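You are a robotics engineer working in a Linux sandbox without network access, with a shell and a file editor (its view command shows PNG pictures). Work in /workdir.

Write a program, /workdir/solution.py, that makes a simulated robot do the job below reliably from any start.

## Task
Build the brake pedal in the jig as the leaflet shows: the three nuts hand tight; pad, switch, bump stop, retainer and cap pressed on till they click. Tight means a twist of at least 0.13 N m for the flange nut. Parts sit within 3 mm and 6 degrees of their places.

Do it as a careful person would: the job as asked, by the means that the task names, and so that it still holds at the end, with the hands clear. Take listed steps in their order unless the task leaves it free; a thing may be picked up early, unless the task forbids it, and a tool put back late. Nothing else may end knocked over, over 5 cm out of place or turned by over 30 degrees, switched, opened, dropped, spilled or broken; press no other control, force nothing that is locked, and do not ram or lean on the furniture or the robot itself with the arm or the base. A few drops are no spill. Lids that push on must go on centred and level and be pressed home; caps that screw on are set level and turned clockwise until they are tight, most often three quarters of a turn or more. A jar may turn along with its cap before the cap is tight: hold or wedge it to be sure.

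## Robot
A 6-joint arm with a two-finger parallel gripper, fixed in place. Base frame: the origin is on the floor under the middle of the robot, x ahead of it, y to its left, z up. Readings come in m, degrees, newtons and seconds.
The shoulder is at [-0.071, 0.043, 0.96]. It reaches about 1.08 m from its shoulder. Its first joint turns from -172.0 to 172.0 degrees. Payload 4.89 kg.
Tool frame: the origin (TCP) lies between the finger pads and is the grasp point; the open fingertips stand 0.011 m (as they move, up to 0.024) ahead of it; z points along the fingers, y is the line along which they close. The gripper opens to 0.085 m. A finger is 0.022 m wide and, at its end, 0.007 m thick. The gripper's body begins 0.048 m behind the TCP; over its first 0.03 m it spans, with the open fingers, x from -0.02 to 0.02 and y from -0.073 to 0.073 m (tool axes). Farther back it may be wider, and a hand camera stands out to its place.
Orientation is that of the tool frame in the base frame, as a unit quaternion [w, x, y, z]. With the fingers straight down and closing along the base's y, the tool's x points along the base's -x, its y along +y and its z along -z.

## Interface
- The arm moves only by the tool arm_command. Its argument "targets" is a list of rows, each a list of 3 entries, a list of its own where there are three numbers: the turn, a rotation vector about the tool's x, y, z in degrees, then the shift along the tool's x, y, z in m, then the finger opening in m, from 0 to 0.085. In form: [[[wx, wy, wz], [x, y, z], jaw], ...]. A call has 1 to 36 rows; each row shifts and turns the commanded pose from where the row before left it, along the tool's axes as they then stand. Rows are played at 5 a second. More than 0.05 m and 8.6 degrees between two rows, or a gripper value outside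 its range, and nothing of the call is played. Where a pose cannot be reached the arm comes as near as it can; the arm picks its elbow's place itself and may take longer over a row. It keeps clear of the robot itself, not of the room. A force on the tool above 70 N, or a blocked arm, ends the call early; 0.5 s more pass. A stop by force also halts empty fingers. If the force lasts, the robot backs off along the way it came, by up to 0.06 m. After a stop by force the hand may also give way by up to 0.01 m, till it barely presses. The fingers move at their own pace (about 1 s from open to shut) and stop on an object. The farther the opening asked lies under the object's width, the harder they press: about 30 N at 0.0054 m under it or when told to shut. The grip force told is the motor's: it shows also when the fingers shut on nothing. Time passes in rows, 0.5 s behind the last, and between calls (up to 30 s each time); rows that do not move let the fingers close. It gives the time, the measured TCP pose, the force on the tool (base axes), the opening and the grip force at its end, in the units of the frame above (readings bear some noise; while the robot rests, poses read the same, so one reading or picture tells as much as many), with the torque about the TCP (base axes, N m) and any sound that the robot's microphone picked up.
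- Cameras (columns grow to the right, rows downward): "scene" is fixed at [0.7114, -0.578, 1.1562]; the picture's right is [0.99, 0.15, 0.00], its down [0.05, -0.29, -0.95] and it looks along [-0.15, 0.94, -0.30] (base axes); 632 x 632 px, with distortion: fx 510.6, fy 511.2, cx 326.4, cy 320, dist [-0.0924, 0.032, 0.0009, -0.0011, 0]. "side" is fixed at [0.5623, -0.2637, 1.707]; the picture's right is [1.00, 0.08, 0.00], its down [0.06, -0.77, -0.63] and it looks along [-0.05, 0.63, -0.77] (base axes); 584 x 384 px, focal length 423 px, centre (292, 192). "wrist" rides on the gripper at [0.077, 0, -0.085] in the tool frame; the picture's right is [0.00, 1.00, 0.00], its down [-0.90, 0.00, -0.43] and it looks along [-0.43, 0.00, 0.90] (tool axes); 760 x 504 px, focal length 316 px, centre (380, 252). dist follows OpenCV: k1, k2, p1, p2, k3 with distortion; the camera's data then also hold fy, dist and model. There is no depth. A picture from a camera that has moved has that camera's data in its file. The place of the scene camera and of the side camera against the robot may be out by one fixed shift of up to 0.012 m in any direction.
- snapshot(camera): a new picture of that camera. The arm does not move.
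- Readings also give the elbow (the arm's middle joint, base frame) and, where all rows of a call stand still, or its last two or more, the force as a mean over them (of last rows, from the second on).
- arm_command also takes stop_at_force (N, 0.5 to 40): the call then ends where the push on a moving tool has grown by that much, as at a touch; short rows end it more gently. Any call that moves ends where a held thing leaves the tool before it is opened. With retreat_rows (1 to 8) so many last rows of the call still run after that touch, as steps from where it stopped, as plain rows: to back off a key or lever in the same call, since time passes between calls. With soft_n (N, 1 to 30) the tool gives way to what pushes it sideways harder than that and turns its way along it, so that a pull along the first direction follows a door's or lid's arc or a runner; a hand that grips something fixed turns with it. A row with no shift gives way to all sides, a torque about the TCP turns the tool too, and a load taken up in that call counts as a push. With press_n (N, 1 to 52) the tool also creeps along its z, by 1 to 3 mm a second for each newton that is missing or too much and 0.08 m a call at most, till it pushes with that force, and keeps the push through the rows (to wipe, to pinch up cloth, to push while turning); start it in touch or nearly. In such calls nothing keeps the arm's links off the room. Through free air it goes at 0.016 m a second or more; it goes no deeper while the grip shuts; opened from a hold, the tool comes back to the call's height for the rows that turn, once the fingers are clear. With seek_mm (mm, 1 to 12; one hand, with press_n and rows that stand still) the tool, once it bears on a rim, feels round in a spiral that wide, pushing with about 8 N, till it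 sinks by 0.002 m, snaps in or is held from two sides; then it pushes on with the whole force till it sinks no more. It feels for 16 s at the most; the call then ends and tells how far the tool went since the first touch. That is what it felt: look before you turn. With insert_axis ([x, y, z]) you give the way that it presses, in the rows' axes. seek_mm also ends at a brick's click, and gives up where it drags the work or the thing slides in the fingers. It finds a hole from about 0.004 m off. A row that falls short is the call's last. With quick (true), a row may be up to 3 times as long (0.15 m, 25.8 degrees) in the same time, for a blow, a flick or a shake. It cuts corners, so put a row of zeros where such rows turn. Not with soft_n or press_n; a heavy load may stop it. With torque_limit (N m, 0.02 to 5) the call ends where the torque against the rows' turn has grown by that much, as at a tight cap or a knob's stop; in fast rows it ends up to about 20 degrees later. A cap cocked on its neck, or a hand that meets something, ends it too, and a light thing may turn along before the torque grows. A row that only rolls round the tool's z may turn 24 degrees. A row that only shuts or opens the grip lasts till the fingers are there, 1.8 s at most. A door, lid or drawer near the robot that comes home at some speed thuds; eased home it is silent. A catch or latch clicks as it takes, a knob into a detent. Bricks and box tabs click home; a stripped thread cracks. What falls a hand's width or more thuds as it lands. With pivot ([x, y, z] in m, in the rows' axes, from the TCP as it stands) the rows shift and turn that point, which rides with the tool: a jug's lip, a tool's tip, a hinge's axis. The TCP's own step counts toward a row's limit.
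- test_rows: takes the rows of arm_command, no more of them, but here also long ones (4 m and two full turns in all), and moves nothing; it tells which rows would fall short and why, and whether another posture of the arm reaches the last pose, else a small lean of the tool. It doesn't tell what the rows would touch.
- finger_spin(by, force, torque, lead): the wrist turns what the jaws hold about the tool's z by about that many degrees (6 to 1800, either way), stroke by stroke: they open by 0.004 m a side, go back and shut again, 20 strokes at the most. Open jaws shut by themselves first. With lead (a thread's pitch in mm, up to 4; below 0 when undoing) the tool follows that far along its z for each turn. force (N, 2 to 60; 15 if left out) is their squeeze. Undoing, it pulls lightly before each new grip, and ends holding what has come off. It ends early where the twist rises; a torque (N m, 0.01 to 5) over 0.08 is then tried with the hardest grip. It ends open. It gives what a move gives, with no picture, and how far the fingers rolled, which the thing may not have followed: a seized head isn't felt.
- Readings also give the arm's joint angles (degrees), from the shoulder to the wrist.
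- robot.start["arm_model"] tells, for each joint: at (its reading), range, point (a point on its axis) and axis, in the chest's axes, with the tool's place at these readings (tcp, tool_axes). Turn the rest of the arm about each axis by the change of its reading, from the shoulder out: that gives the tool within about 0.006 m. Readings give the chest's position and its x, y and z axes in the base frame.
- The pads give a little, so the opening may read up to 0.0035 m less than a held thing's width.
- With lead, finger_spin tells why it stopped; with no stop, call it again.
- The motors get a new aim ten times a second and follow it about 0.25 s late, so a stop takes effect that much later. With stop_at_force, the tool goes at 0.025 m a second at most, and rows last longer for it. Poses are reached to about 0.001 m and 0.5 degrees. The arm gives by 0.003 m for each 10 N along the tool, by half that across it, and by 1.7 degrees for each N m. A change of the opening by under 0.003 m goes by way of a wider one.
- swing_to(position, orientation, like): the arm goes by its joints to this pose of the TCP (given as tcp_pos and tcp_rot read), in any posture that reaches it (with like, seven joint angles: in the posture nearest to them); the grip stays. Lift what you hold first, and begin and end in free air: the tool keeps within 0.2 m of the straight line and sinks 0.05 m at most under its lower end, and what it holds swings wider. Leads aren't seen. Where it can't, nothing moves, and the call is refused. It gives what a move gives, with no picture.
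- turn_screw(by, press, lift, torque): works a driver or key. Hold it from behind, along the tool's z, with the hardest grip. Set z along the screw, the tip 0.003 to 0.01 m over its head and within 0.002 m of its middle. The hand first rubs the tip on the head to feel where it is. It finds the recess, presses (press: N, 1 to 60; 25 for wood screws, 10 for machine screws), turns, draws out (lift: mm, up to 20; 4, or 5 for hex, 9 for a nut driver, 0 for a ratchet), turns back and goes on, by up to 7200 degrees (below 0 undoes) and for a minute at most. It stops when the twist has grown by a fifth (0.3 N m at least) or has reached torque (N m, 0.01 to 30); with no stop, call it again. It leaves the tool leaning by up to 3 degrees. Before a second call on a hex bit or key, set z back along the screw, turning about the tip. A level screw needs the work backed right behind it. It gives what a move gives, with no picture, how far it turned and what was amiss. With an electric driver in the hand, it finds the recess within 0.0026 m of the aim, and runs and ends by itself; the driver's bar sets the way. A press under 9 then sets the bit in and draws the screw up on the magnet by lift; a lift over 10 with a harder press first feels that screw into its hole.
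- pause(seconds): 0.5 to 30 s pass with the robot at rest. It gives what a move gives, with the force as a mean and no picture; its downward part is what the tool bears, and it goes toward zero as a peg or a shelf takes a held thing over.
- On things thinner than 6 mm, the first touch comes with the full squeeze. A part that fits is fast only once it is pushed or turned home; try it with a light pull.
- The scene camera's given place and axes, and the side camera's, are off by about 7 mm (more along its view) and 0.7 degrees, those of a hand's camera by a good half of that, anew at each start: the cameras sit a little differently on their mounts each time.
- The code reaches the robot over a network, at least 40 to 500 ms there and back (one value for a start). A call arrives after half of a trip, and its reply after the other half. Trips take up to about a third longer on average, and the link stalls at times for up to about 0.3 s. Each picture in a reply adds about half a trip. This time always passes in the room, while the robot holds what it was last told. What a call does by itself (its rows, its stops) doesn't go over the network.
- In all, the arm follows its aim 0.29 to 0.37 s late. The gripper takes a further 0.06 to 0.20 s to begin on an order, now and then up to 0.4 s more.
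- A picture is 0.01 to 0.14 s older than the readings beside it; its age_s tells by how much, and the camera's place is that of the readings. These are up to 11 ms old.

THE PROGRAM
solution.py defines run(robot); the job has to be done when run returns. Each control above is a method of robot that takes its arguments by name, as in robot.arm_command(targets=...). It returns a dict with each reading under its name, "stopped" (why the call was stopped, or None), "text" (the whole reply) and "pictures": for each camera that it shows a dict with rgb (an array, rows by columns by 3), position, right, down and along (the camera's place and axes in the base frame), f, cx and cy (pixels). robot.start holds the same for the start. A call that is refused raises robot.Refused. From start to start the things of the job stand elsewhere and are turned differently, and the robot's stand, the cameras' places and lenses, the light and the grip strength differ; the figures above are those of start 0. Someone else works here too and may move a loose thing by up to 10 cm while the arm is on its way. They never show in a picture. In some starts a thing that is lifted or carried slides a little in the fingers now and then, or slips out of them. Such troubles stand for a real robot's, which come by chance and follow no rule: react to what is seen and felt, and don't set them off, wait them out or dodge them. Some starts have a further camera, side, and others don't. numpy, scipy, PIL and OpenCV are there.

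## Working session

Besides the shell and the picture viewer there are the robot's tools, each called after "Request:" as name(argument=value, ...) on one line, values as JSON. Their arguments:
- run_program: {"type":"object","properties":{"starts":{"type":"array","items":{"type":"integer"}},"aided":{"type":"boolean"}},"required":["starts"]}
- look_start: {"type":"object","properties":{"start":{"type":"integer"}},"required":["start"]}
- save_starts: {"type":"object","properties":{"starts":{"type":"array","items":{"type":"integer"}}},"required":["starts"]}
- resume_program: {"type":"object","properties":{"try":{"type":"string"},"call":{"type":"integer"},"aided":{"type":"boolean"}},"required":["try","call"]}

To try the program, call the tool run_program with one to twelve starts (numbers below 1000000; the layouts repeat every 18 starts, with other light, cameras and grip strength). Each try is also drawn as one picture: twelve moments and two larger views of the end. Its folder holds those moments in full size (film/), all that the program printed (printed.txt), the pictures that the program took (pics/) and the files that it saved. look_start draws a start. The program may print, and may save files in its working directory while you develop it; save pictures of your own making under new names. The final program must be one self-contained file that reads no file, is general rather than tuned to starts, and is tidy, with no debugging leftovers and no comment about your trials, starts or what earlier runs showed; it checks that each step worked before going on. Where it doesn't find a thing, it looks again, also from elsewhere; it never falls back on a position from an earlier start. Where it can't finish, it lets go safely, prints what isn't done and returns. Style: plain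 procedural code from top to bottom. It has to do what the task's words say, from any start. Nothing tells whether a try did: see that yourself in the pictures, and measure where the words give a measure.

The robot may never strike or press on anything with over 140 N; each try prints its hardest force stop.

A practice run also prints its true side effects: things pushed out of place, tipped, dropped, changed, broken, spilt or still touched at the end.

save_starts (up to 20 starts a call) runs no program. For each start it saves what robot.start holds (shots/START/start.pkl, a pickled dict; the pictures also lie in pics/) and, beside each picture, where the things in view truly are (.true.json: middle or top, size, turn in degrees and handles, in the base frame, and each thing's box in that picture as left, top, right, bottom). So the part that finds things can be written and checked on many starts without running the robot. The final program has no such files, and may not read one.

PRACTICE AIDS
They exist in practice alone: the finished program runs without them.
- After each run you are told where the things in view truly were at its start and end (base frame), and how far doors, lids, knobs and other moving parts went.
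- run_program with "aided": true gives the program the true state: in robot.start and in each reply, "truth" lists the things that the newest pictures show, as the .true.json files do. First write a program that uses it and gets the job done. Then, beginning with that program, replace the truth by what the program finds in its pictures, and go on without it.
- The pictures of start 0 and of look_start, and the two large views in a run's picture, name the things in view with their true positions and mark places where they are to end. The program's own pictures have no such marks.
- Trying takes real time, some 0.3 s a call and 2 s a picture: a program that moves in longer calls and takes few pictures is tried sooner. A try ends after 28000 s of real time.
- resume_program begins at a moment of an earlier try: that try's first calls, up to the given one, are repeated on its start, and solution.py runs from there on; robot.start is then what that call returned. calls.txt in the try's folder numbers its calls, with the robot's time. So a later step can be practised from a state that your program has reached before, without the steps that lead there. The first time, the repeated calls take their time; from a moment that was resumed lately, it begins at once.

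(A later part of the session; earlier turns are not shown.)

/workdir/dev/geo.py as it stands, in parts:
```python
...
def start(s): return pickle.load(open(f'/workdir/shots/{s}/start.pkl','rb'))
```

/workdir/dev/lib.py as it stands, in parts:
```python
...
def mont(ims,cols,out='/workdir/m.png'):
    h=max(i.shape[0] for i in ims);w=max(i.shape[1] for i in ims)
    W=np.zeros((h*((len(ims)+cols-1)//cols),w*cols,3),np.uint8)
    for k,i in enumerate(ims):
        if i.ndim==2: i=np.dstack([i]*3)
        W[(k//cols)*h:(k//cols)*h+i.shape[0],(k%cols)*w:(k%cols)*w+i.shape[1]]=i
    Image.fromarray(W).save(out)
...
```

```bash
cd /workdir/dev; cat p0_head.py p1_geom.py p2_models.py
```

```text
"""Builds the brake pedal in its jig, step by step as the leaflet shows.

Everything is found with the hand camera, by fitting the edges of solid models to its pictures.
Lengths are in mm and angles in degrees; a pose is a 4 x 4 matrix in the robot's base frame.
"""
from types import SimpleNamespace

import cv2
import numpy as np
from scipy import ndimage
from scipy.spatial.transform import Rotation


# ---------------------------------------------------------------- poses

def pose(x=0.0, y=0.0, z=0.0, yaw=0.0):
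    c, s = np.cos(np.radians(yaw)), np.sin(np.radians(yaw))
    return np.array([[c, -s, 0, x], [s, c, 0, y], [0, 0, 1, z], [0, 0, 0, 1.0]])


def twist(six):
    """The pose made of a shift (first three numbers) and a rotation vector (last three)."""
    result = np.eye(4)
    result[:3, :3] = cv2.Rodrigues(np.radians(np.array(six[3:], float)))[0]
    result[:3, 3] = six[:3]
    return result


def untwist(frame):
    return np.r_[frame[:3, 3], Rotation.from_matrix(frame[:3, :3]).as_rotvec(degrees=True)]


def inv(frame):
    return np.linalg.inv(frame)


def apply(frame, points):
    return np.asarray(points, float) @ frame[:3, :3].T + frame[:3, 3]


def yaw_of(frame):
    return np.degrees(np.arctan2(frame[1, 0], frame[0, 0]))


def tilt_of(frame):
    return np.degrees(np.arccos(np.clip(frame[2, 2], -1, 1)))


def wrap(angle, period=360.0):
    return (angle + period / 2) % period - period / 2


def gap(a, b):
    """The level distance between two poses."""
    return np.hypot(*(a[:2, 3] - b[:2, 3]))


ALONG_X = twist([0, 0, 0, 0, 90, 0])      # lays a solid's axis along x
ALONG_Y = twist([0, 0, 0, -90, 0, 0])     # lays a solid's axis along y
UPRIGHT = twist([0, 0, 0, 90, 0, 0])      # stands an outline up in the x-z plane


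# ---------------------------------------------------------------- solids and their edges

GRAIN = 0.2      # cell size of the rasters that tell a solid's inside
SPACING = 1.5    # distance between the points that stand for an edge


def circle(x, y, radius, count=None):
    count = count or int(np.clip(4 * radius, 16, 56))
    angles = (np.arange(count) + 0.5) * 2 * np.pi / count
    return np.c_[x + radius * np.cos(angles), y + radius * np.sin(angles)]


def rectangle(x0, x1, y0, y1, rounding=0.0):
    if not rounding:
        return np.array([(x0, y0), (x1, y0), (x1, y1), (x0, y1)], float)
    centres = [(x1 - rounding, y1 - rounding), (x0 + rounding, y1 - rounding),
               (x0 + rounding, y0 + rounding), (x1 - rounding, y0 + rounding)]
    angles = np.radians(np.arange(0, 91, 22.5))
    return np.vstack([np.c_[np.cos(angles + k * np.pi / 2), np.sin(angles + k * np.pi / 2)] * rounding + centre
                      for k, centre in enumerate(centres)])


def line_points(a, b, spacing=SPACING):
    """Rows of (point, direction) along a straight edge."""
    a, b = np.asarray(a, float), np.asarray(b, float)
    length = np.linalg.norm(b - a)
    count = max(1, int(length / spacing + 0.37))
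    shares = (np.arange(count)[:, None] + 0.5) / count
    return np.hstack([a + shares * (b - a), np.tile((b - a) / length, (count, 1))])


def loop_points(loop, z, spacing=SPACING):
    return np.vstack([line_points([*a, z], [*b, z], spacing) for a, b in zip(loop, np.roll(loop, -1, 0))])


def raster(loops):
    """The inside of an outline with holes, a little shrunk so that no edge hides itself."""
    corner = loops[0].min(0) - 1
    width, height = ((loops[0].max(0) + 1 - corner) / GRAIN).astype(int) + 1
    cells = np.zeros((height, width), np.uint8)
    cv2.fillPoly(cells, [np.round((loop - corner) / GRAIN * 16).astype(np.int32) for loop in loops], 1, shift=4)
    return corner, cv2.erode(cells, np.ones((3, 3), np.uint8)).astype(bool)


def slab(outline, z0, z1, holes=(), at=np.eye(4), shows=True, spacing=SPACING):
    """An outline with round holes (x, y, radius), drawn up from z0 to z1."""
    outline = np.asarray(outline, float)
    loops = [outline] + [circle(*hole) for hole in holes]
    edges = [loop_points(loop, z, spacing) for loop in loops for z in (z0, z1)]
    before, after = outline - np.roll(outline, 1, 0), np.roll(outline, -1, 0) - outline
    straight = (before * after).sum(1) / np.linalg.norm(before, axis=1) / np.linalg.norm(after, axis=1)
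    edges += [line_points([*p, z0], [*p, z1], spacing) for p in outline[straight < 0.8]]
    return SimpleNamespace(at=at, profile=None, edges=np.vstack(edges)[:None if shows else 0], cells=raster(loops),
                           low=np.r_[outline.min(0), z0], high=np.r_[outline.max(0), z1])


def box(x0, x1, y0, y1, z0, z1, **options):
    return slab(rectangle(x0, x1, y0, y1), z0, z1, **options)


def turned(profile, at=np.eye(4)):
    """A solid of revolution about z, from its closed profile of (radius, z) corners."""
    profile = np.asarray(profile, float)
    edges = [loop_points(circle(0, 0, radius), z, 9) for radius, z in profile if radius > 0]
    outer, (z0, z1) = profile[:, 0].max(), (profile[:, 1].min(), profile[:, 1].max())
    solid_axis = np.c_[np.where(profile[:, 0] > 0, profile[:, 0], -1), profile[:, 1]]
    return SimpleNamespace(at=at, profile=profile, edges=np.vstack(edges), cells=raster([solid_axis]),
                           low=np.array([-outer, -outer, z0]), high=np.array([outer, outer, z1]))


def tube(inner, outer, z0, z1, at=np.eye(4)):
    return turned([(inner, z0), (outer, z0), (outer, z1), (inner, z1)], at)


def pin(radius, z0, z1, tip_radius, tip_length, at=np.eye(4)):
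    return turned([(0, z0), (radius, z0), (radius, z1 - tip_length), (tip_radius, z1), (0, z1)], at)


def outline_points(solid, eye):
    """The lines along which a solid of revolution turns away from the eye (in the solid's frame)."""
    lines = []
    distance, bearing = np.hypot(eye[0], eye[1]), np.arctan2(eye[1], eye[0])
    for (r0, z0), (r1, z1) in zip(solid.profile, np.roll(solid.profile, -1, 0)):
        if z1 - z0 < 1 or min(r0, r1) <= 0:
            continue
        cosine = (r0 + (r1 - r0) * (eye[2] - z0) / (z1 - z0)) / max(distance, 1e-6)
        if abs(cosine) < 0.95:
            for angle in (bearing + np.arccos(cosine), bearing - np.arccos(cosine)):
                c, s = np.cos(angle), np.sin(angle)
                lines.append(line_points([r0 * c, r0 * s, z0], [r1 * c, r1 * s, z1]))
    return lines


def edge_points(solids, eye):
    """All edge points of a model and their directions, as seen from the eye (in the model's frame)."""
    points, directions = [], []
    for solid in solids:
        rows = [solid.edges]
        if solid.profile is not None:
            rows += outline_points(solid, apply(inv(solid.at), eye))
        rows = np.vstack(rows)
        points.append(apply(solid.at, rows[:, :3]))
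        directions.append(rows[:, 3:] @ solid.at[:3, :3].T)
    return np.vstack(points), np.vstack(directions)


def hidden(points, eye, things):
    """Which points lie behind any of the things, each a pair of (solids, pose)."""
    result = np.zeros(len(points), bool)
    steps = (np.arange(20) + 0.5) / 20
    for solids, frame in things:
        for solid in solids:
            back = inv(frame @ solid.at)
            start = apply(back, points)
            ray = apply(back, eye) - start + 1e-9
            a, b = (solid.low + 0.15 - start) / ray, (solid.high - 0.15 - start) / ray
            enter, leave = np.maximum(np.minimum(a, b).max(1), 0), np.minimum(np.maximum(a, b).min(1), 1)
            k = np.flatnonzero((enter < leave) & ~result)
            if not len(k):
                continue
            shares = enter[k, None] + (leave - enter)[k, None] * steps
            inner = start[k, None] + ray[k, None] * shares[..., None]
            if solid.profile is not None:
                inner = np.dstack([np.hypot(inner[..., 0], inner[..., 1]), inner[..., 2]])
            corner, cells = solid.cells
            index = np.clip(np.round((inner[..., :2] - corner) / GRAIN), 0, np.array(cells.shape[::-1]) - 1).astype(int)
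            result[k] = cells[index[..., 1], index[..., 0]].any(1)
    return result


# ---------------------------------------------------------------- the jig and the parts
# Each model stands on z = 0 and is turned as in the finished pedal, whose x runs along the arm.

PIVOT, LEFT_STUD, RIGHT_STUD = (0, 0), (-40, 39), (88, 39)
PEG, BLADE, ARM_PIN = (37, -23.1), (83.1, -37), (50, 0)
JIG_PINS = [(-37, -35), (27, 41.1)]
RAIL_TOP = 22

JIG = ([box(-68.4, 298.7, -69.1, 83.5, 0, 12, spacing=4), box(213.7, 279, -58, -31.2, 12, 31.8, spacing=2.5)]
       + [box(x - 13.3, x + 13.3, -46.5, 60.4, 12, 21.6, spacing=3) for x in (-36.9, 27.2, 87.2)]
       + [pin(4, RAIL_TOP, 33, 2.6, 4, pose(*at)) for at in JIG_PINS]
       + [pin(7.9, 12, 61.8, 5, 6.5, pose(137, y)) for y in (-21.9, 20.2)]
       + [tube(2.5, 5, 11.5, 12.2, pose(x, y)) for x in (-60, 291) for y in (-59, 74)])

HOUSING = ([slab(rectangle(-55, 105, -52.8, 61.3, 8), 0, 5, [(*at, 4.35) for at in JIG_PINS], spacing=2.5),
            slab([(-54.6, 0), (104.8, 0), (104.8, 59.6), (55.4, 59.6), (55.4, 29), (44.3, 29), (44.3, 59.6),
                  (-54.6, 59.6)], -68, -61.3, at=UPRIGHT, spacing=2.5),
            turned([(0, 5), (5.9, 5), (5.9, 59.7), (4.8, 61), (4.8, 90.1), (4.05, 90.9), (0, 90.9)]),
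            pin(3.8, 5, 21, 2, 2.5, pose(*PEG)),
            slab([(-3, 5), (3, 5), (3, 14.5), (1.3, 19), (-1.3, 19), (-3, 14.5)], -6, 6, at=pose(*BLADE) @ UPRIGHT)]
           + [turned([(0, 5), (4.8, 5), (4.8, 60.7), (4.8, 81.3), (4.05, 82), (0, 82)], pose(*at))
              for at in (LEFT_STUD, RIGHT_STUD)]
           + [tube(3.2, 6.6, 61, 68.3, pose(x, 0, 33.2) @ ALONG_Y) for x in (-37.3, 87)]
           + [slab([(37.5, 5), (61.3, 5), (61.3, 39.8)], -1.4, 1.4, at=pose(x, 0, 0, 90) @ UPRIGHT, spacing=3)
              for x in (-15.6, 70.7)])

ARM_OUTLINE = [(12, -10), (60, -11.7), (120, -10.3), (150, -11.4), (180, -18.7), (210, -29.1), (256, -38.7),
               (256, -24.4), (210, -10.7), (180, 1), (150, 9.4), (120, 11.6), (60, 11.8), (12, 10.3)]
ARM = [tube(9.35, 14.9, 0, 25), slab(ARM_OUTLINE, 8.2, 16.7, spacing=3), pin(4, 16.7, 36.2, 2.4, 2.6, pose(*ARM_PIN)),
       slab([(-44, 0), (-40, 0), (-40, 42), (-41.3, 46), (-42.7, 46), (-44, 42)], 216.3, 277.2,
            at=pose(yaw=90) @ UPRIGHT, spacing=2.5),
       box(233, 256, -40, -34, 8.2, 15)]

ROD = [tube(4.45, 9.8, 0, 9.4), pin(3.95, 9, 100, 3.4, 0.6, pose(z=4.7) @ ALONG_Y),
       slab(circle(0, 0, 5.7, 6), 24.3, 30.3, at=pose(z=4.7) @ ALONG_Y)]

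SPRING = [tube(9.4, 11.5, 0, 14), pin(1.05, 0, 58, 1, 0.2, pose(0, 10.45, 1.05) @ ALONG_X),
          pin(1.05, 0, 60, 1, 0.2, pose(yaw=45) @ pose(10.45, 0, 12.95) @ ALONG_Y)]

COVER = [slab(rectangle(-54.9, 104.9, -19, 59, 8), 0, 5.3, [(*at, 5.5) for at in (PIVOT, LEFT_STUD, RIGHT_STUD)],
              spacing=2.5),
         box(1.4, 46.6, 33.8, 44.7, 5.3, 21)]

PAD = [slab([(-33.8, -7), (33.8, -7), (33.8, 8.5), (24.5, 8.5), (24.5, 0), (-24.5, 0), (-24.5, 8.5), (-33.8, 8.5)],
            0, 45.5),
       box(-33.8, 33.8, -7, 8.5, 45.5, 49.2)]

SWITCH = [box(-10, 10, -13, 13, 0, 29.6), box(-6.4, 6.4, -23, -13, 11, 24.3),
          pin(3.4, 13, 22.9, 2.8, 0.7, pose(z=18.8) @ ALONG_Y)]

BUSH = [turned([(6.2, 0), (13, 0), (13, 4), (9, 4), (9, 13.5), (7.8, 16), (6.2, 16)])]
WASHER = [tube(6.5, 12.9, 0, 2)]
SPACER = [tube(5.4, 8.4, 0, 55)]
SLEEVE = [tube(6.3, 8.95, 0, 14.7)]
BUMP_STOP = [pin(7.95, 0, 27.8, 5.1, 3.2)]
RETAINER = [pin(8.95, 0, 12.6, 7.6, 1.4)]
CAP = [pin(8, 0, 12.5, 5.1, 3.2)]
NUT = [tube(5.2, 10.9, 0, 1.8), slab(circle(0, 0, 9.6, 6), 1.8, 11.8, [(0, 0, 5.3)])]

RACK = [box(-50, 50, -22, 22, 0, 4, spacing=2.5)] + [box(x - 4, x + 4, -22, 22, 4, 12) for x in (-30, 30)]


# ---------------------------------------------------------------- the hand

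CAMERA = pose(77, 0, -85) @ twist([0, 0, 0, 0, -25.48, 0]) @ pose(yaw=90)    # in the tool's frame
DOWN = twist([0, 0, 0, 0, 180, 0])                                           # fingers down, closing along y


def tip_reach(jaw):
    """How far the fingertips stand ahead of the TCP: they swing on links."""
    return np.sqrt(57.5 ** 2 - (jaw / 2 - 5.7) ** 2) - 33.3


def hand_blocks(jaw):
    """The hand as blocks (x0, x1, y0, y1, z0, z1) in the tool's frame; the first two are the finger pads."""
    half, tip = jaw / 2, tip_reach(jaw)
    knuckle = half + 25.5
    finger = [(-11, 11, half, half + 7, tip - 37.5, tip),
              (-7.5, 7.5, half + 7, half + 13.5, tip - 38, tip - 3),
              (-13.5, 13.5, half + 1, half + 15, tip - 50, tip - 37.5),
              (-13.5, 13.5, half + 15, knuckle + 6, tip - 58, tip - 43),
              (-19.5, 19.5, min(half, 6), half + 15, -75, tip - 56),
              (-13.5, 13.5, half + 15, knuckle + 16, tip - 70, tip - 56),
              (-13.5, 13.5, half + 15, max(knuckle + 16, 66), -90, tip - 70)]
    fingers = [(x0, x1, *sorted((side * y0, side * y1)), z0, z1) for x0, x1, y0, y1, z0, z1 in finger for side in (1, -1)]
    body = [(-20, 20, -20, 20, -80, -48), (-38, 38, -42, 42, -150, -70), (-45, 45, -45, 45, -300, -150),
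            (40, 102, -16, 16, -125, -74), (-62, -38, -20, 20, -120, -72)]
    return np.array(fingers + body, float)
```

```bash
cd /workdir/dev; cat p3_vision.py lib.py mot0.py
```

```text
# ---------------------------------------------------------------- pictures

def picture_pose(picture):
    frame = np.eye(4)
    frame[:3, :3] = Rotation.from_matrix(np.c_[picture["right"], picture["down"], picture["along"]]).as_matrix()
    frame[:3, 3] = np.array(picture["position"]) * 1000
    return frame


def make_view(picture, tool, mount, jaw):
    """A picture of the hand camera, with what is needed to lay models over it."""
    image = cv2.GaussianBlur(np.sqrt(picture["rgb"].astype(np.float32) * 255), (0, 0), 0.6)
    dx, dy = (cv2.Sobel(image, cv2.CV_32F, *order) / 8 for order in ((1, 0), (0, 1)))
    strength = np.sqrt((dx * dx + dy * dy).mean(2))
    grain = max(1.0, 1.5 * float(np.percentile(strength, 35)))
    # Edge directions as doubled angles, so that clutter cancels out; all clear edges count alike.
    field = np.dstack([(dx * dx - dy * dy).mean(2), (2 * dx * dy).mean(2)])
    field /= (strength ** 2 + (3 * grain) ** 2)[..., None]
    return SimpleNamespace(rgb=picture["rgb"], image=image, strength=strength, grain=grain, field=field, tool=tool,
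                           camera=tool @ mount, jaw=jaw, f=picture["f"], centre=np.array([picture["cx"], picture["cy"]]))


def project(view, points):
    local = apply(inv(view.camera), points)
    return local[..., :2] / np.maximum(local[..., 2:], 1) * view.f + view.centre


def ground(view, pixels, z):
    """Where the rays through these pixels meet the level z."""
    pixels = np.asarray(pixels, float)
    rays = np.concatenate([(pixels - view.centre) / view.f, np.ones_like(pixels[..., :1])], -1) @ view.camera[:3, :3].T
    return view.camera[:3, 3] + rays * (z - view.camera[2, 3]) / np.minimum(rays[..., 2:], -1e-3)


def in_sight(view, points):
    """Which points lie inside the picture and are not behind the hand."""
    pixels = project(view, points)
    inside = ((pixels > 3) & (pixels < np.array(view.rgb.shape[1::-1]) - 4)).all(-1)
    start, eye = apply(inv(view.tool), points), (inv(view.tool) @ view.camera)[:3, 3]
    for k, block in enumerate(hand_blocks(view.jaw)[:-2]):
        margin = 0.5 if k < 2 else 2.0
        a, b = (block[0::2] - margin - start) / (eye - start), (block[1::2] + margin - start) / (eye - start)
        inside &= np.maximum(np.minimum(a, b).max(-1), 0) >= np.minimum(np.maximum(a, b).min(-1), 1)
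    return inside


def sample(image, pixels):
    pixels = np.asarray(pixels, np.float32)
    return cv2.remap(image, pixels[..., 0], pixels[..., 1], cv2.INTER_LINEAR)


def seen_edges(view, solids, frame, others=()):
    """The model's edge points that this view shows: in space, in the picture, and their normals there."""
    eye = view.camera[:3, 3]
    points, directions = edge_points(solids, apply(inv(frame), eye))
    points, directions = apply(frame, points), directions @ frame[:3, :3].T
    rays = (points - eye) / np.linalg.norm(points - eye, axis=1, keepdims=True)
    keep = (np.abs((rays * directions).sum(1)) < 0.97) & in_sight(view, points)
    keep[keep] = ~hidden(points[keep], eye, [(solids, frame), *others])
    points, directions = points[keep], directions[keep]
    pixels = project(view, points)
    normals = (project(view, points + 0.1 * directions) - pixels)[:, ::-1] * [1, -1]
    return points, pixels, normals / np.linalg.norm(normals, axis=1, keepdims=True)


def edges_across(view, pixels, normals, width):
    """The picture's edges along each normal: how far off they are, and a weight for each."""
    steps = np.arange(-width - 1, width + 1.01, 0.5)
    line = pixels[:, None] + normals[:, None] * steps[:, None]
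    beside = (normals[:, ::-1] * [1, -1])[:, None]
    profile = sum(sample(view.image, line + k * beside) for k in (-1, 0, 1)) / 3
    slope = np.sqrt(((profile[:, 2:] - profile[:, :-2]) ** 2).mean(2))
    slope = ndimage.convolve1d(slope, [0.25, 0.5, 0.25], axis=1)
    left, middle, right = slope[:, :-2], slope[:, 1:-1], slope[:, 2:]
    offsets = steps[2:-2] + np.clip(0.25 * (left - right) / np.minimum(left - 2 * middle + right, -1e-6), -0.5, 0.5)
    weights = np.clip((middle - 1.5 * view.grain) / (7 * view.grain), 0, 1) * (1 + middle / 60)
    return offsets, np.where((middle >= left) & (middle > right), weights, 0)


def edge_motion(view, points, normals, about):
    """How far each edge point moves along its normal in the picture for each of the six moves of a frame."""
    local = apply(inv(view.camera), points)
    pull = np.c_[normals, -(normals * local[:, :2]).sum(1) / local[:, 2]] * view.f / local[:, 2:]
    pull = pull @ view.camera[:3, :3].T @ about[:3, :3]
    return np.hstack([pull, np.radians(np.cross(apply(inv(about), points), pull))])


def best_step(motion, offsets, weights, stiffness, drawn_to, blur):
    """The change of the unknowns that brings the model's edges onto those of the picture."""
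    step = np.zeros(motion.shape[1])
    for _ in range(6):
        match = weights * np.exp(-0.5 * ((offsets - (motion @ step)[:, None]) / blur) ** 2)
        match /= match.sum(1, keepdims=True) + 0.3
        normal = motion.T @ (motion * match.sum(1)[:, None]) + np.diag(stiffness)
        step = np.linalg.solve(normal, motion.T @ (match * offsets).sum(1) + stiffness * drawn_to)
    return step


def agreement(views, solids, frame, others=()):
    """How well the model's edges lie on edges of the pictures (0 to 1), and how many of them show."""
    scores = [np.zeros(0)]
    for view in views:
        _, pixels, normals = seen_edges(view, solids, frame, others)
        if len(pixels):
            offsets, weights = edges_across(view, pixels, normals, 2)
            field = sample(view.field, pixels[None])[0]
            aligned = field[:, 0] * (normals[:, 0] ** 2 - normals[:, 1] ** 2) + 2 * field[:, 1] * normals.prod(1)
            aligned = np.clip(aligned / (np.linalg.norm(field, axis=1) + 1e-3), 0, 1)
            scores.append((np.minimum(2 * weights, 1) * np.exp(-0.5 * (offsets / 0.9) ** 2)).max(1) * aligned)
    scores = np.concatenate(scores)
    return float(scores.sum() / max(len(scores), 25)), len(scores)


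def fit(views, solids, frame, spread, others=(), about=None, blurs=(2.5, 1.5, 1.0, 0.7)):
    """Moves a model onto the pictures' edges. spread tells how far it may be off in each move of `about`."""
    about = pose(*frame[:3, 3]) if about is None else about
    stiffness = 4 / np.maximum(np.array(spread, float), 1e-3) ** 2
    moved = np.zeros(6)
    result = frame
    for blur in blurs:
        rows = []
        for view in views:
            points, pixels, normals = seen_edges(view, solids, result, others)
            if len(points):
                rows.append((edge_motion(view, points, normals, about @ twist(moved)),
                             *edges_across(view, pixels, normals, round(2 + 2.5 * blur))))
        if not rows:
            break
        step = best_step(*map(np.vstack, zip(*rows)), stiffness, -moved, blur)
        moved = untwist(twist(moved) @ twist(step))
        result = about @ twist(moved) @ inv(about) @ frame
    return result


def scan(view, solids, frame, radius, yaws=(0,), others=()):
    """Slides the model level within the radius, at each of these turns about its origin: the best pose and score."""
    pixel = np.linalg.norm(frame[:3, 3] - view.camera[:3, 3]) / view.f
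    step = max(1.5 * pixel, radius / 20)
    field = cv2.GaussianBlur(view.field, (0, 0), 0.6 * step / pixel)
    shifts = np.mgrid[-20:21, -20:21].reshape(2, -1).T * step
    shifts = shifts[np.hypot(*shifts.T) <= radius]
    best, best_score = frame, -1.0
    for yaw in yaws:
        trial = pose(*frame[:3, 3], yaw) @ pose(*-frame[:3, 3]) @ frame
        points, pixels, normals = seen_edges(view, solids, trial, others)
        if len(points) < 10:
            continue
        thinned = slice(None, None, len(points) // 200 + 1)
        points, normals = points[thinned], normals[thinned]
        local = apply(inv(view.camera), points).astype(np.float32)
        local = local + (shifts @ view.camera[:2, :3]).astype(np.float32)[:, None]
        found = sample(field, local[..., :2] / local[..., 2:] * view.f + view.centre)
        wanted = np.c_[normals[:, 0] ** 2 - normals[:, 1] ** 2, 2 * normals.prod(1)].astype(np.float32)
        scores = found.reshape(len(shifts), -1) @ wanted.ravel() / (len(points) + 10)
        if scores.max() > best_score:
            best, best_score = pose(*shifts[scores.argmax()]) @ trial, float(scores.max())
    return best, best_score

import glob,pickle,sys,time,json
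from PIL import Image
for f in sorted(glob.glob('/workdir/dev/p[0-9]_*.py')): exec(compile(open(f).read(),f,'exec'))
def mont(ims,cols,out='/workdir/m.png'):
    h=max(i.shape[0] for i in ims);w=max(i.shape[1] for i in ims)
    W=np.zeros((h*((len(ims)+cols-1)//cols),w*cols,3),np.uint8)
    for k,i in enumerate(ims):
        if i.ndim==2: i=np.dstack([i]*3)
        W[(k//cols)*h:(k//cols)*h+i.shape[0],(k%cols)*w:(k%cols)*w+i.shape[1]]=i
    Image.fromarray(W).save(out)
def rpose(r):
    w,x,y,z=r['tcp_rot'];T=np.eye(4);T[:3,:3]=Rotation.from_quat([x,y,z,w]).as_matrix();T[:3,3]=np.array(r['tcp_pos'])*1000;return T
def overlay(v,things,size=400,others=(),pad=16,label=None,full=False):
    U=[seen_edges(v,s,T,others)[1] for s,T in things];u=np.vstack(U+[np.zeros((0,2))])
    if full or len(u)<3: c=np.array([380,252.]);s=size/760;sz=(size,int(size*504/760))
    else: c=(u.min(0)+u.max(0))/2;s=size/((u.max(0)-u.min(0)).max()+pad);sz=(size,size)
    o=np.array(sz)/2
    im=cv2.warpAffine(np.clip(v.image*0.5+v.rgb*0.5,0,255).astype(np.uint8),np.array([[s,0,o[0]-c[0]*s],[0,s,o[1]-c[1]*s]]),sz,flags=cv2.INTER_CUBIC)
    for q in (u-c)*s+o: cv2.circle(im,tuple(np.round(q*8).astype(int)),5,(255,0,255),-1,cv2.LINE_AA,3)
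    if label: cv2.putText(im,label,(3,14),0,0.45,(255,0,0),1,cv2.LINE_AA)
    return im
import numpy as np, cv2, pickle, time
from scipy.spatial.transform import Rotation as Rot
def pose_of(r):
    w,x,y,z=r['tcp_rot']
    return np.array(r['tcp_pos'],float),Rot.from_quat([x,y,z,w]).as_matrix()
def rows_between(p0,R0,p1,R1,jaw,step=0.045,turn=8.0):
    rv=Rot.from_matrix(R0.T@R1).as_rotvec()
    n=max(1,int(np.ceil(max(np.linalg.norm(p1-p0)/step,np.degrees(np.linalg.norm(rv))/turn))))
    rows=[];R=R0
    for i in range(n):
        rows.append([np.degrees(rv/n).tolist(),(R.T@(p1-p0)/n).tolist(),jaw])
        R=R@Rot.from_rotvec(rv/n).as_matrix()
    return rows
S={}
def go(robot,p,R,jaw=0.085,**kw):
    p0,R0=pose_of(S['r'])
    rows=rows_between(p0,R0,np.array(p,float),R,jaw)
    for i in range(0,len(rows),36):
        S['r']=robot.arm_command(targets=rows[i:i+36],**kw)
    p2,R2=pose_of(S['r'])
    print('go err',((p2-p)*1000).round(1),np.degrees(Rot.from_matrix(R2.T@R).magnitude()).round(2),S['r']['stopped'],list(S['r'].get('pictures',{})),S['r']['joint angles'])
    return S['r']
def down(yaw):
    c,s=np.cos(np.radians(yaw)),np.sin(np.radians(yaw))
    return np.array([[-c,-s,0],[-s,c,0],[0,0,-1.]])
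CAM=np.array([0.077,0,-0.085])
CAMR=np.array([[0,1,0],[-0.9028,0,-0.43],[-0.43,0,0.9028]]).T
def snap(robot,name,cam='wrist'):
    r=robot.snapshot(camera=cam)
    pickle.dump(r,open(name+'.pkl','wb'))
    return r
```

View /workdir/start0/pics/000_side.png

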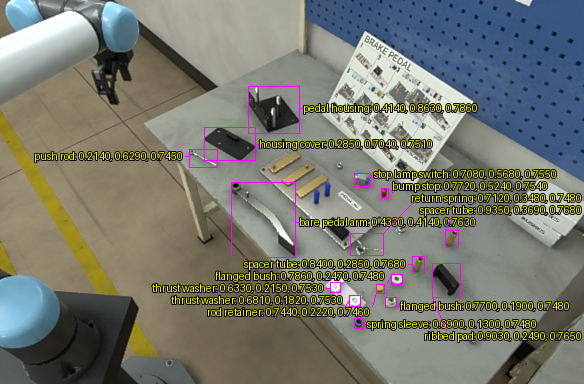

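View /workdir/start0/pics/000_scene.png

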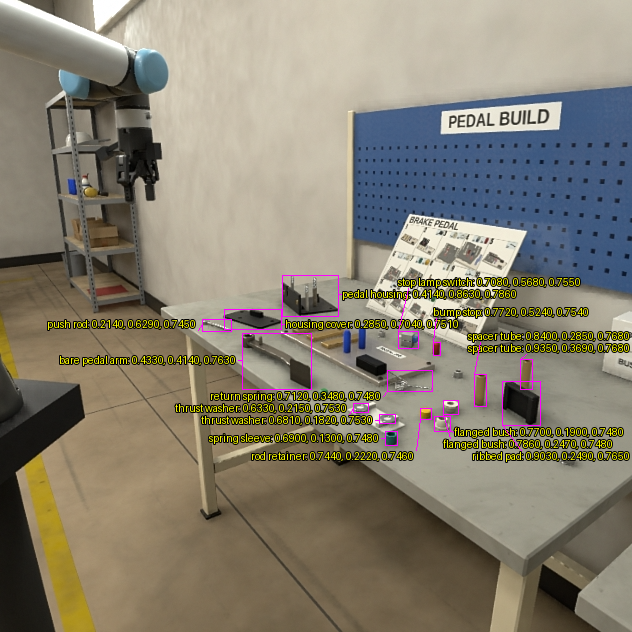

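```bash
cd /workdir; ls runs runs/004_start4 | head -120; ls shots/0 shots/0/pics; cat dev/geo.py; cat dev/sv.py | head -60
```

```text
runs:
002_start1
003_start4
004_start4
005_start4
006_start2

runs/004_start4:
armA_0.pkl
armA_1.pkl
armA_2.pkl
armA_3.pkl
armB_0.pkl
armB_1.pkl
armB_2.pkl
armB_3.pkl
calls.txt
cover_0.pkl
cover_1.pkl
cover_2.pkl
cover_3.pkl
film
film.png
hous_0.pkl
hous_1.pkl
hous_2.pkl
hous_3.pkl
jigA_0.pkl
jigA_1.pkl
jigA_2.pkl
jigA_3.pkl
jigB_0.pkl
jigB_1.pkl
jigB_2.pkl
jigB_3.pkl
jigC_0.pkl
jigC_1.pkl
jigC_2.pkl
jigC_3.pkl
pad_0.pkl
pad_1.pkl
pad_2.pkl
pad_3.pkl
pics
printed.txt
rod_0.pkl
rod_1.pkl
rod_2.pkl
rod_3.pkl
small_0.pkl
small_1.pkl
small_2.pkl
small_3.pkl
solution.py
sp_0.pkl
sp_1.pkl
sp_2.pkl
sp_3.pkl
spring_0.pkl
spring_1.pkl
spring_2.pkl
spring_3.pkl
wash_0.pkl
wash_1.pkl
wash_2.pkl
wash_3.pkl
shots/0:
pics
start.pkl

shots/0/pics:
000_scene.json
000_scene.png
000_scene.true.json
000_side.json
000_side.png
000_side.true.json
000_wrist.json
000_wrist.png
000_wrist.true.json
import numpy as np, cv2, json, pickle
def ray(cam,u,v):
    if cam.get('dist') is not None:
        K=np.array([[cam['f'],0,cam['cx']],[0,cam.get('fy',cam['f']),cam['cy']],[0,0,1]])
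        x,y=cv2.undistortPoints(np.array([[[u,v]]],float),K,np.array(cam['dist'],float))[0,0]
    else:
        x,y=(u-cam['cx'])/cam['f'],(v-cam['cy'])/cam['f']
    d=x*np.array(cam['right'])+y*np.array(cam['down'])+np.array(cam['along'])
    return np.array(cam['position'],float),d/np.linalg.norm(d)
def tri(obs):
    A=np.zeros((3,3));b=np.zeros(3)
    for cam,u,v in obs:
        o,d=ray(cam,u,v);M=np.eye(3)-np.outer(d,d);A+=M;b+=M@o
    return np.linalg.solve(A,b)
def onz(cam,u,v,z):
    o,d=ray(cam,u,v);return o+d*(z-o[2])/d[2]
def start(s): return pickle.load(open(f'/workdir/shots/{s}/start.pkl','rb'))
import pickle, numpy as np, cv2
from geo import *
from mot0 import pose_of
from PIL import Image
RUN='/workdir/runs/004_start4'
def ld(n,run=None): return pickle.load(open(f'{run or RUN}/{n}.pkl','rb'))
def mont(ims,cols,out='/workdir/m.png'):
    h=max(i.shape[0] for i in ims);w=max(i.shape[1] for i in ims)
    rows=(len(ims)+cols-1)//cols
    W=np.zeros((h*rows,w*cols,3),np.uint8)
    for k,i in enumerate(ims):
        if i.ndim==2: i=np.dstack([i]*3)
        W[(k//cols)*h:(k//cols)*h+i.shape[0],(k%cols)*w:(k%cols)*w+i.shape[1]]=i
    Image.fromarray(W).save(out)
def proj(c,P):
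    P=np.atleast_2d(P)-c['position'];z=P@c['along']
    return np.c_[c['cx']+c['f']*(P@c['right'])/z,c['cy']+c['f']*(P@c['down'])/z]
def crop(c,P,w,h=None,s=3):
    h=h or w
    u,v=proj(c,np.array(P,float))[0]
    M=np.array([[s,0,w*s/2-u*s],[0,s,h*s/2-v*s]])
    return cv2.warpAffine(c['rgb'],M,(w*s,h*s),flags=cv2.INTER_CUBIC)
NAMES=['jigA','jigB','jigC','pad','small','spring','sp','wash','armB','armA','rod','cover','hous']
```

```bash
cd /workdir; ls runs/003_start4/pics; python - <<'E'
import pickle
r=pickle.load(open('shots/0/start.pkl','rb'))
for k,v in r.items():
    if k=='pictures':
        for c,p in v.items(): print(c,{a:(b if a!='rgb' else b.shape) for a,b in p.items()})
    else: print(k,':',str(v)[:1500])
E
```

```text
000_scene.json
000_scene.png
000_side.json
000_side.png
000_wrist.json
000_wrist.png
002_wrist.json
002_wrist.png
004_wrist.json
004_wrist.png
007_wrist.json
007_wrist.png
009_wrist.json
009_wrist.png
011_wrist.json
011_wrist.png
014_wrist.json
014_wrist.png
016_wrist.json
016_wrist.png
018_wrist.json
018_wrist.png
021_wrist.json
021_wrist.png
023_wrist.json
023_wrist.png
stopped : None
text : clock: 0.0
tcp_pos: [0.0913, 0.5274, 1.0804]
tcp_rot: [0.0, 0.0, 1.0, 0.0]
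wrist_force: [0.5, -0.3, -0.2]
ft_torque: [-0.01, 0.02, -0.01]
grip_width: 0.0851
grip_force: 0.1
joint angles: [71.9, 3.2, 0.0, 95.9, 99.1, 90.0, 71.9]
elbow: [0.0636, 0.0259, 1.3811]
chest position: [0.0, 0.0, 0.9601]
chest axes: [[1.0, 0.0, 0.0], [0.0, 1.0, 0.0], [0.0, 0.0, 1.0]]
clock : 0.0
tcp_pos : [0.0913, 0.5274, 1.0804]
tcp_rot : [0.0, 0.0, 1.0, 0.0]
wrist_force : [0.5, -0.3, -0.2]
ft_torque : [-0.01, 0.02, -0.01]
grip_width : 0.0851
grip_force : 0.1
joint angles : [71.9, 3.2, 0.0, 95.9, 99.1, 90.0, 71.9]
elbow : [0.0636, 0.0259, 1.3811]
chest position : [0.0, 0.0, 0.9601]
chest axes : [[1.0, 0.0, 0.0], [0.0, 1.0, 0.0], [0.0, 0.0, 1.0]]
scene {'position': array([ 0.7114, -0.578 ,  1.1562]), 'right': array([0.9884, 0.1522, 0.    ]), 'down': array([ 0.0452, -0.2933, -0.9549]), 'along': array([-0.1453,  0.9438, -0.2968]), 'f': 510.6, 'cx': 326.4, 'cy': 320.0, 'fy': 511.2, 'dist': array([-0.0924,  0.032 ,  0.0009, -0.0011,  0.    ]), 'model': 'radial', 'age_s': 0.03, 'rgb': (632, 632, 3)}
wrist {'position': array([0.0154, 0.5271, 1.1645]), 'right': array([1.3e-03, 1.0e+00, 9.0e-04]), 'down': array([ 0.9028, -0.0016,  0.43  ]), 'along': array([ 4.300e-01,  2.000e-04, -9.028e-01]), 'f': 315.8, 'cx': 380.0, 'cy': 252.0, 'age_s': 0.053, 'rgb': (504, 760, 3)}
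side {'position': array([ 0.5623, -0.2637,  1.707 ]), 'right': array([0.9969, 0.0785, 0.    ]), 'down': array([ 0.0607, -0.771 , -0.6339]), 'along': array([-0.0498,  0.6319, -0.7734]), 'f': 423.3, 'cx': 292.0, 'cy': 192.0, 'age_s': 0.045, 'rgb': (384, 584, 3)}
arm_model : {'at': [71.93, 3.21, 0.0, 95.89, 99.1, 90.0, 71.93], 'range': [[-170.0, 170.0], [-95.0, 112.0], [0.0, 0.0], [2.0, 164.0], [-66.0, 273.0], [-170.0, 170.0], [-175.0, 175.0]], 'point': [[0.06, 0.0, 0.0], [-0.0712, 0.0428, 0.0], [-0.0712, 0.0428, 0.0], [0.0607, 0.0248, 0.4243], [0.1808, 0.3928, 0.3623], [0.0601, 0.4322, 0.3623], [0.0911, 0.5273, 0.2623]], 'axis': [[0.0, 0.0, 1.0], [-0.9507, 0.3102, 0.0], [0.0, 0.0, 0.0], [-0.9507, 0.3102, 0.0], [0.9507, -0.3102, 0.0], [-0.3102, -0.9507, 0.0], [0.0, 0.0, -1.0]], 'slides': [False, False, False, False, False, False, False], 'tcp': [0.0911, 0.5273, 0.1203], 'tool_axes': [[-1.0, 0.0, 0.0], [0.0, 1.0, 0.0], [0.0, 0.0, -1.0]]}
```

```bash
cd /workdir; python - <<'E'
import sys; sys.path.insert(0,'dev')
from lib import *
ims=[np.array(Image.open(f'runs/003_start4/pics/{n:03d}_wrist.png').convert('RGB')) for n in (7,9,11,14,16,18)]
mont(ims,2)
E
```

```text
(no output)
```

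View /workdir/m.png

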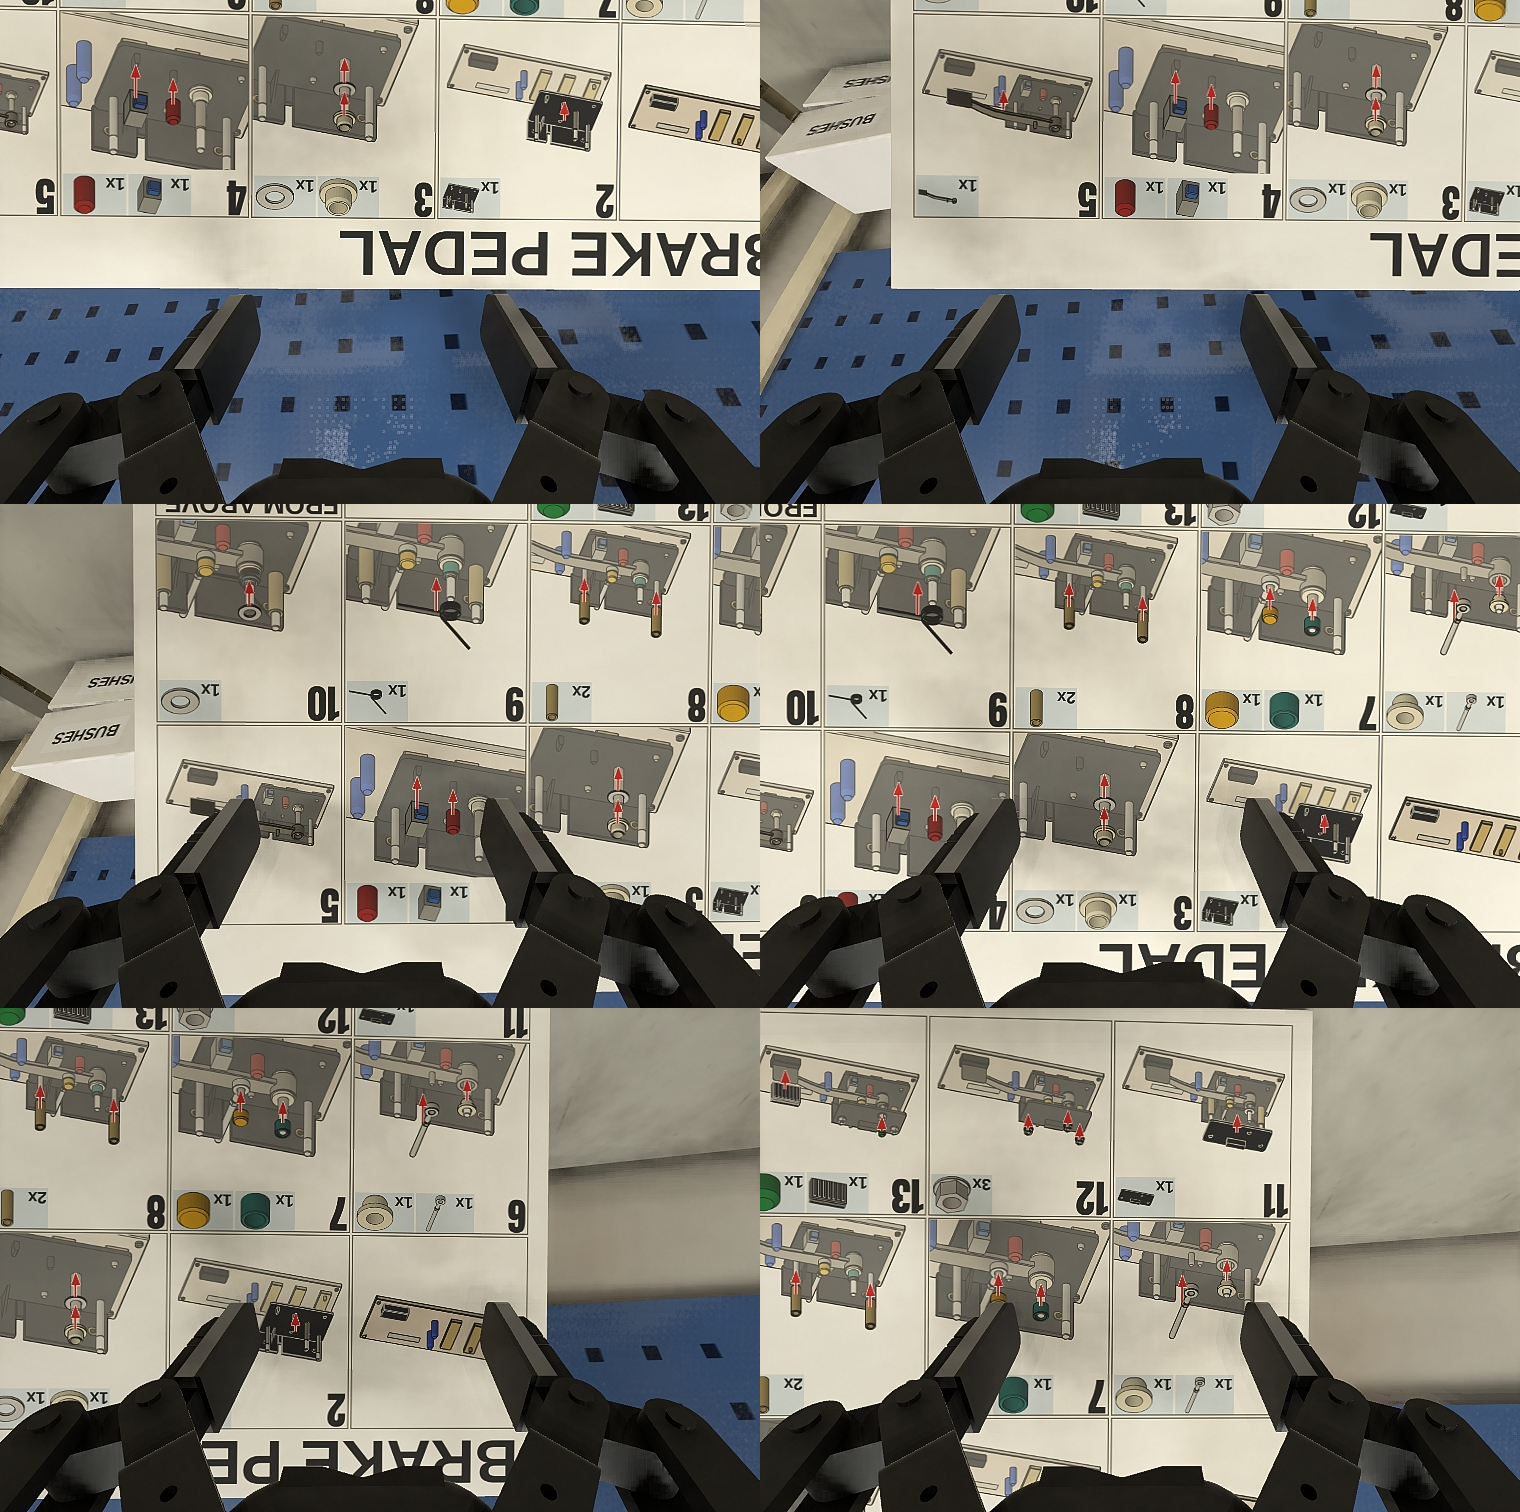

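```bash
cd /workdir; python - <<'E'
import sys; sys.path.insert(0,'dev')
from lib import *
ims=[]
for s in range(18):
    r=pickle.load(open(f'shots/{s}/start.pkl','rb'))
    print(s,r['tcp_pos'],r['tcp_rot'],r['joint angles'],r['arm_model']['point'][0],r['chest position'],list(r['pictures']),r['pictures']['wrist']['f'],r['pictures']['wrist']['rgb'].shape)
    ims.append(cv2.resize(r['pictures']['scene']['rgb'][130:600],(400,298),interpolation=cv2.INTER_AREA))
mont(ims,5)
E
```

```text
0 [0.0913, 0.5274, 1.0804] [0.0, 0.0, 1.0, 0.0] [71.9, 3.2, 0.0, 95.9, 99.1, 90.0, 71.9] [0.06, 0.0, 0.0] [0.0, 0.0, 0.9601] ['scene', 'wrist', 'side'] 315.8 (504, 760, 3)
1 [0.5577, 0.0561, 1.0191] [0.0, 0.0, 1.0, 0.0] [-9.1, 1.4, 0.0, 107.0, 108.4, 90.0, -9.1] [0.06, 0.0, 0.0] [-0.0001, -0.0, 0.9601] ['scene', 'wrist', 'side'] 315.8 (504, 760, 3)
2 [0.4401, 0.3223, 1.0815] [0.0, 0.0, 1.0, 0.0] [24.7, -1.0, 0.0, 99.9, 99.0, 90.0, 24.7] [0.06, 0.0, 0.0] [0.0, 0.0001, 0.9599] ['scene', 'wrist', 'side'] 315.8 (504, 760, 3)
3 [0.4385, 0.2786, 1.0952] [0.001, 0.001, 1.0, 0.0] [19.8, -5.3, 0.0, 102.0, 96.8, 90.0, 19.8] [0.06, 0.0, 0.0] [0.0001, -0.0001, 0.96] ['scene', 'wrist', 'side'] 315.8 (504, 760, 3)
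4 [0.5429, 0.2232, 1.0383] [0.0, 0.0, 1.0, 0.0] [10.2, 4.9, 0.0, 100.3, 105.2, 90.0, 10.2] [0.06, 0.0, 0.0] [0.0001, -0.0001, 0.96] ['scene', 'wrist', 'side'] 315.8 (504, 760, 3)
5 [0.2695, 0.3554, 1.0433] [-0.001, 0.0, 1.0, 0.0] [40.5, -12.4, 0.0, 115.6, 103.2, 90.0, 40.4] [0.06, 0.0, 0.0] [-0.0, -0.0001, 0.96] ['scene', 'wrist', 'side'] 315.8 (504, 760, 3)
6 [0.5754, 0.2856, 1.0523] [0.0, 0.0, 1.0, 0.0] [15.9, 12.2, 0.0, 89.7, 102.0, 90.0, 15.8] [0.06, 0.0, 0.0] [0.0001, 0.0001, 0.9601] ['scene', 'wrist', 'side'] 315.8 (504, 760, 3)
7 [0.4286, 0.3721, 1.0741] [0.0, 0.0, 1.0, 0.0] [30.4, 2.7, 0.0, 97.3, 100.0, 90.0, 30.4] [0.06, 0.0, 0.0] [0.0001, 0.0, 0.9601] ['scene', 'wrist', 'side'] 315.8 (504, 760, 3)
8 [0.0588, 0.5906, 1.0019] [0.0, 0.0, 1.0, 0.0] [77.0, 14.2, 0.0, 94.8, 109.0, 90.0, 77.0] [0.06, 0.0, 0.0] [-0.0, -0.0001, 0.9599] ['scene', 'wrist', 'side'] 315.8 (504, 760, 3)
9 [0.5255, 0.1951, 1.1089] [0.0, 0.0, 1.0, 0.0] [7.4, -0.5, 0.0, 95.5, 95.0, 90.0, 7.4] [0.06, 0.0, 0.0] [0.0, 0.0, 0.9599] ['scene', 'wrist', 'side'] 315.8 (504, 760, 3)
10 [0.3618, 0.2451, 1.0527] [0.0, 0.0, 1.0, 0.0] [18.9, -16.4, 0.0, 117.1, 100.7, 90.0, 18.9] [0.06, 0.0, 0.0] [0.0, 0.0001, 0.9599] ['scene', 'wrist', 'side'] 315.8 (504, 760, 3)
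11 [0.1292, 0.4716, 1.0591] [0.0, 0.0, 1.0, 0.0] [65.3, -3.5, 0.0, 105.7, 102.3, 90.0, 65.3] [0.06, 0.0, 0.0] [0.0, -0.0001, 0.96] ['scene', 'wrist', 'side'] 315.8 (504, 760, 3)
12 [0.5345, 0.1692, 1.0231] [0.0, 0.0, 1.0, 0.0] [4.2, 1.7, 0.0, 106.1, 107.8, 90.0, 4.2] [0.06, 0.0, 0.0] [-0.0, -0.0, 0.9601] ['scene', 'wrist', 'side'] 315.8 (504, 760, 3)
13 [0.3305, 0.2991, 1.0425] [0.0, 0.0, 1.0, 0.0] [28.5, -13.8, 0.0, 116.8, 103.0, 90.0, 28.5] [0.06, 0.0, 0.0] [-0.0, -0.0, 0.96] ['scene', 'wrist', 'side'] 315.8 (504, 760, 3)
14 [0.4524, 0.2127, 1.0567] [0.0, 0.0, 1.0, 0.0] [11.0, -7.8, 0.0, 109.9, 102.1, 90.0, 11.0] [0.06, 0.0, 0.0] [-0.0001, -0.0, 0.96] ['scene', 'wrist', 'side'] 315.8 (504, 760, 3)
15 [0.4373, -0.0128, 1.0124] [0.001, -0.001, 1.0, -0.001] [-22.7, -16.8, 0.0, 123.5, 106.8, 90.0, -22.8] [0.06, 0.0, 0.0] [0.0, 0.0, 0.9602] ['scene', 'wrist', 'side'] 315.8 (504, 760, 3)
16 [0.2373, 0.4957, 1.0588] [0.0, 0.0, 1.0, 0.0] [55.6, 3.5, 0.0, 98.7, 102.3, 90.0, 55.6] [0.06, 0.0, 0.0] [0.0001, -0.0, 0.96] ['scene', 'wrist', 'side'] 315.8 (504, 760, 3)
17 [0.2908, 0.3566, 1.0639] [0.0, -0.001, 1.0, 0.0] [38.7, -11.2, 0.0, 111.6, 100.5, 90.0, 38.6] [0.06, 0.0, 0.0] [0.0, 0.0, 0.9601] ['scene', 'wrist', 'side'] 315.8 (504, 760, 3)
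```

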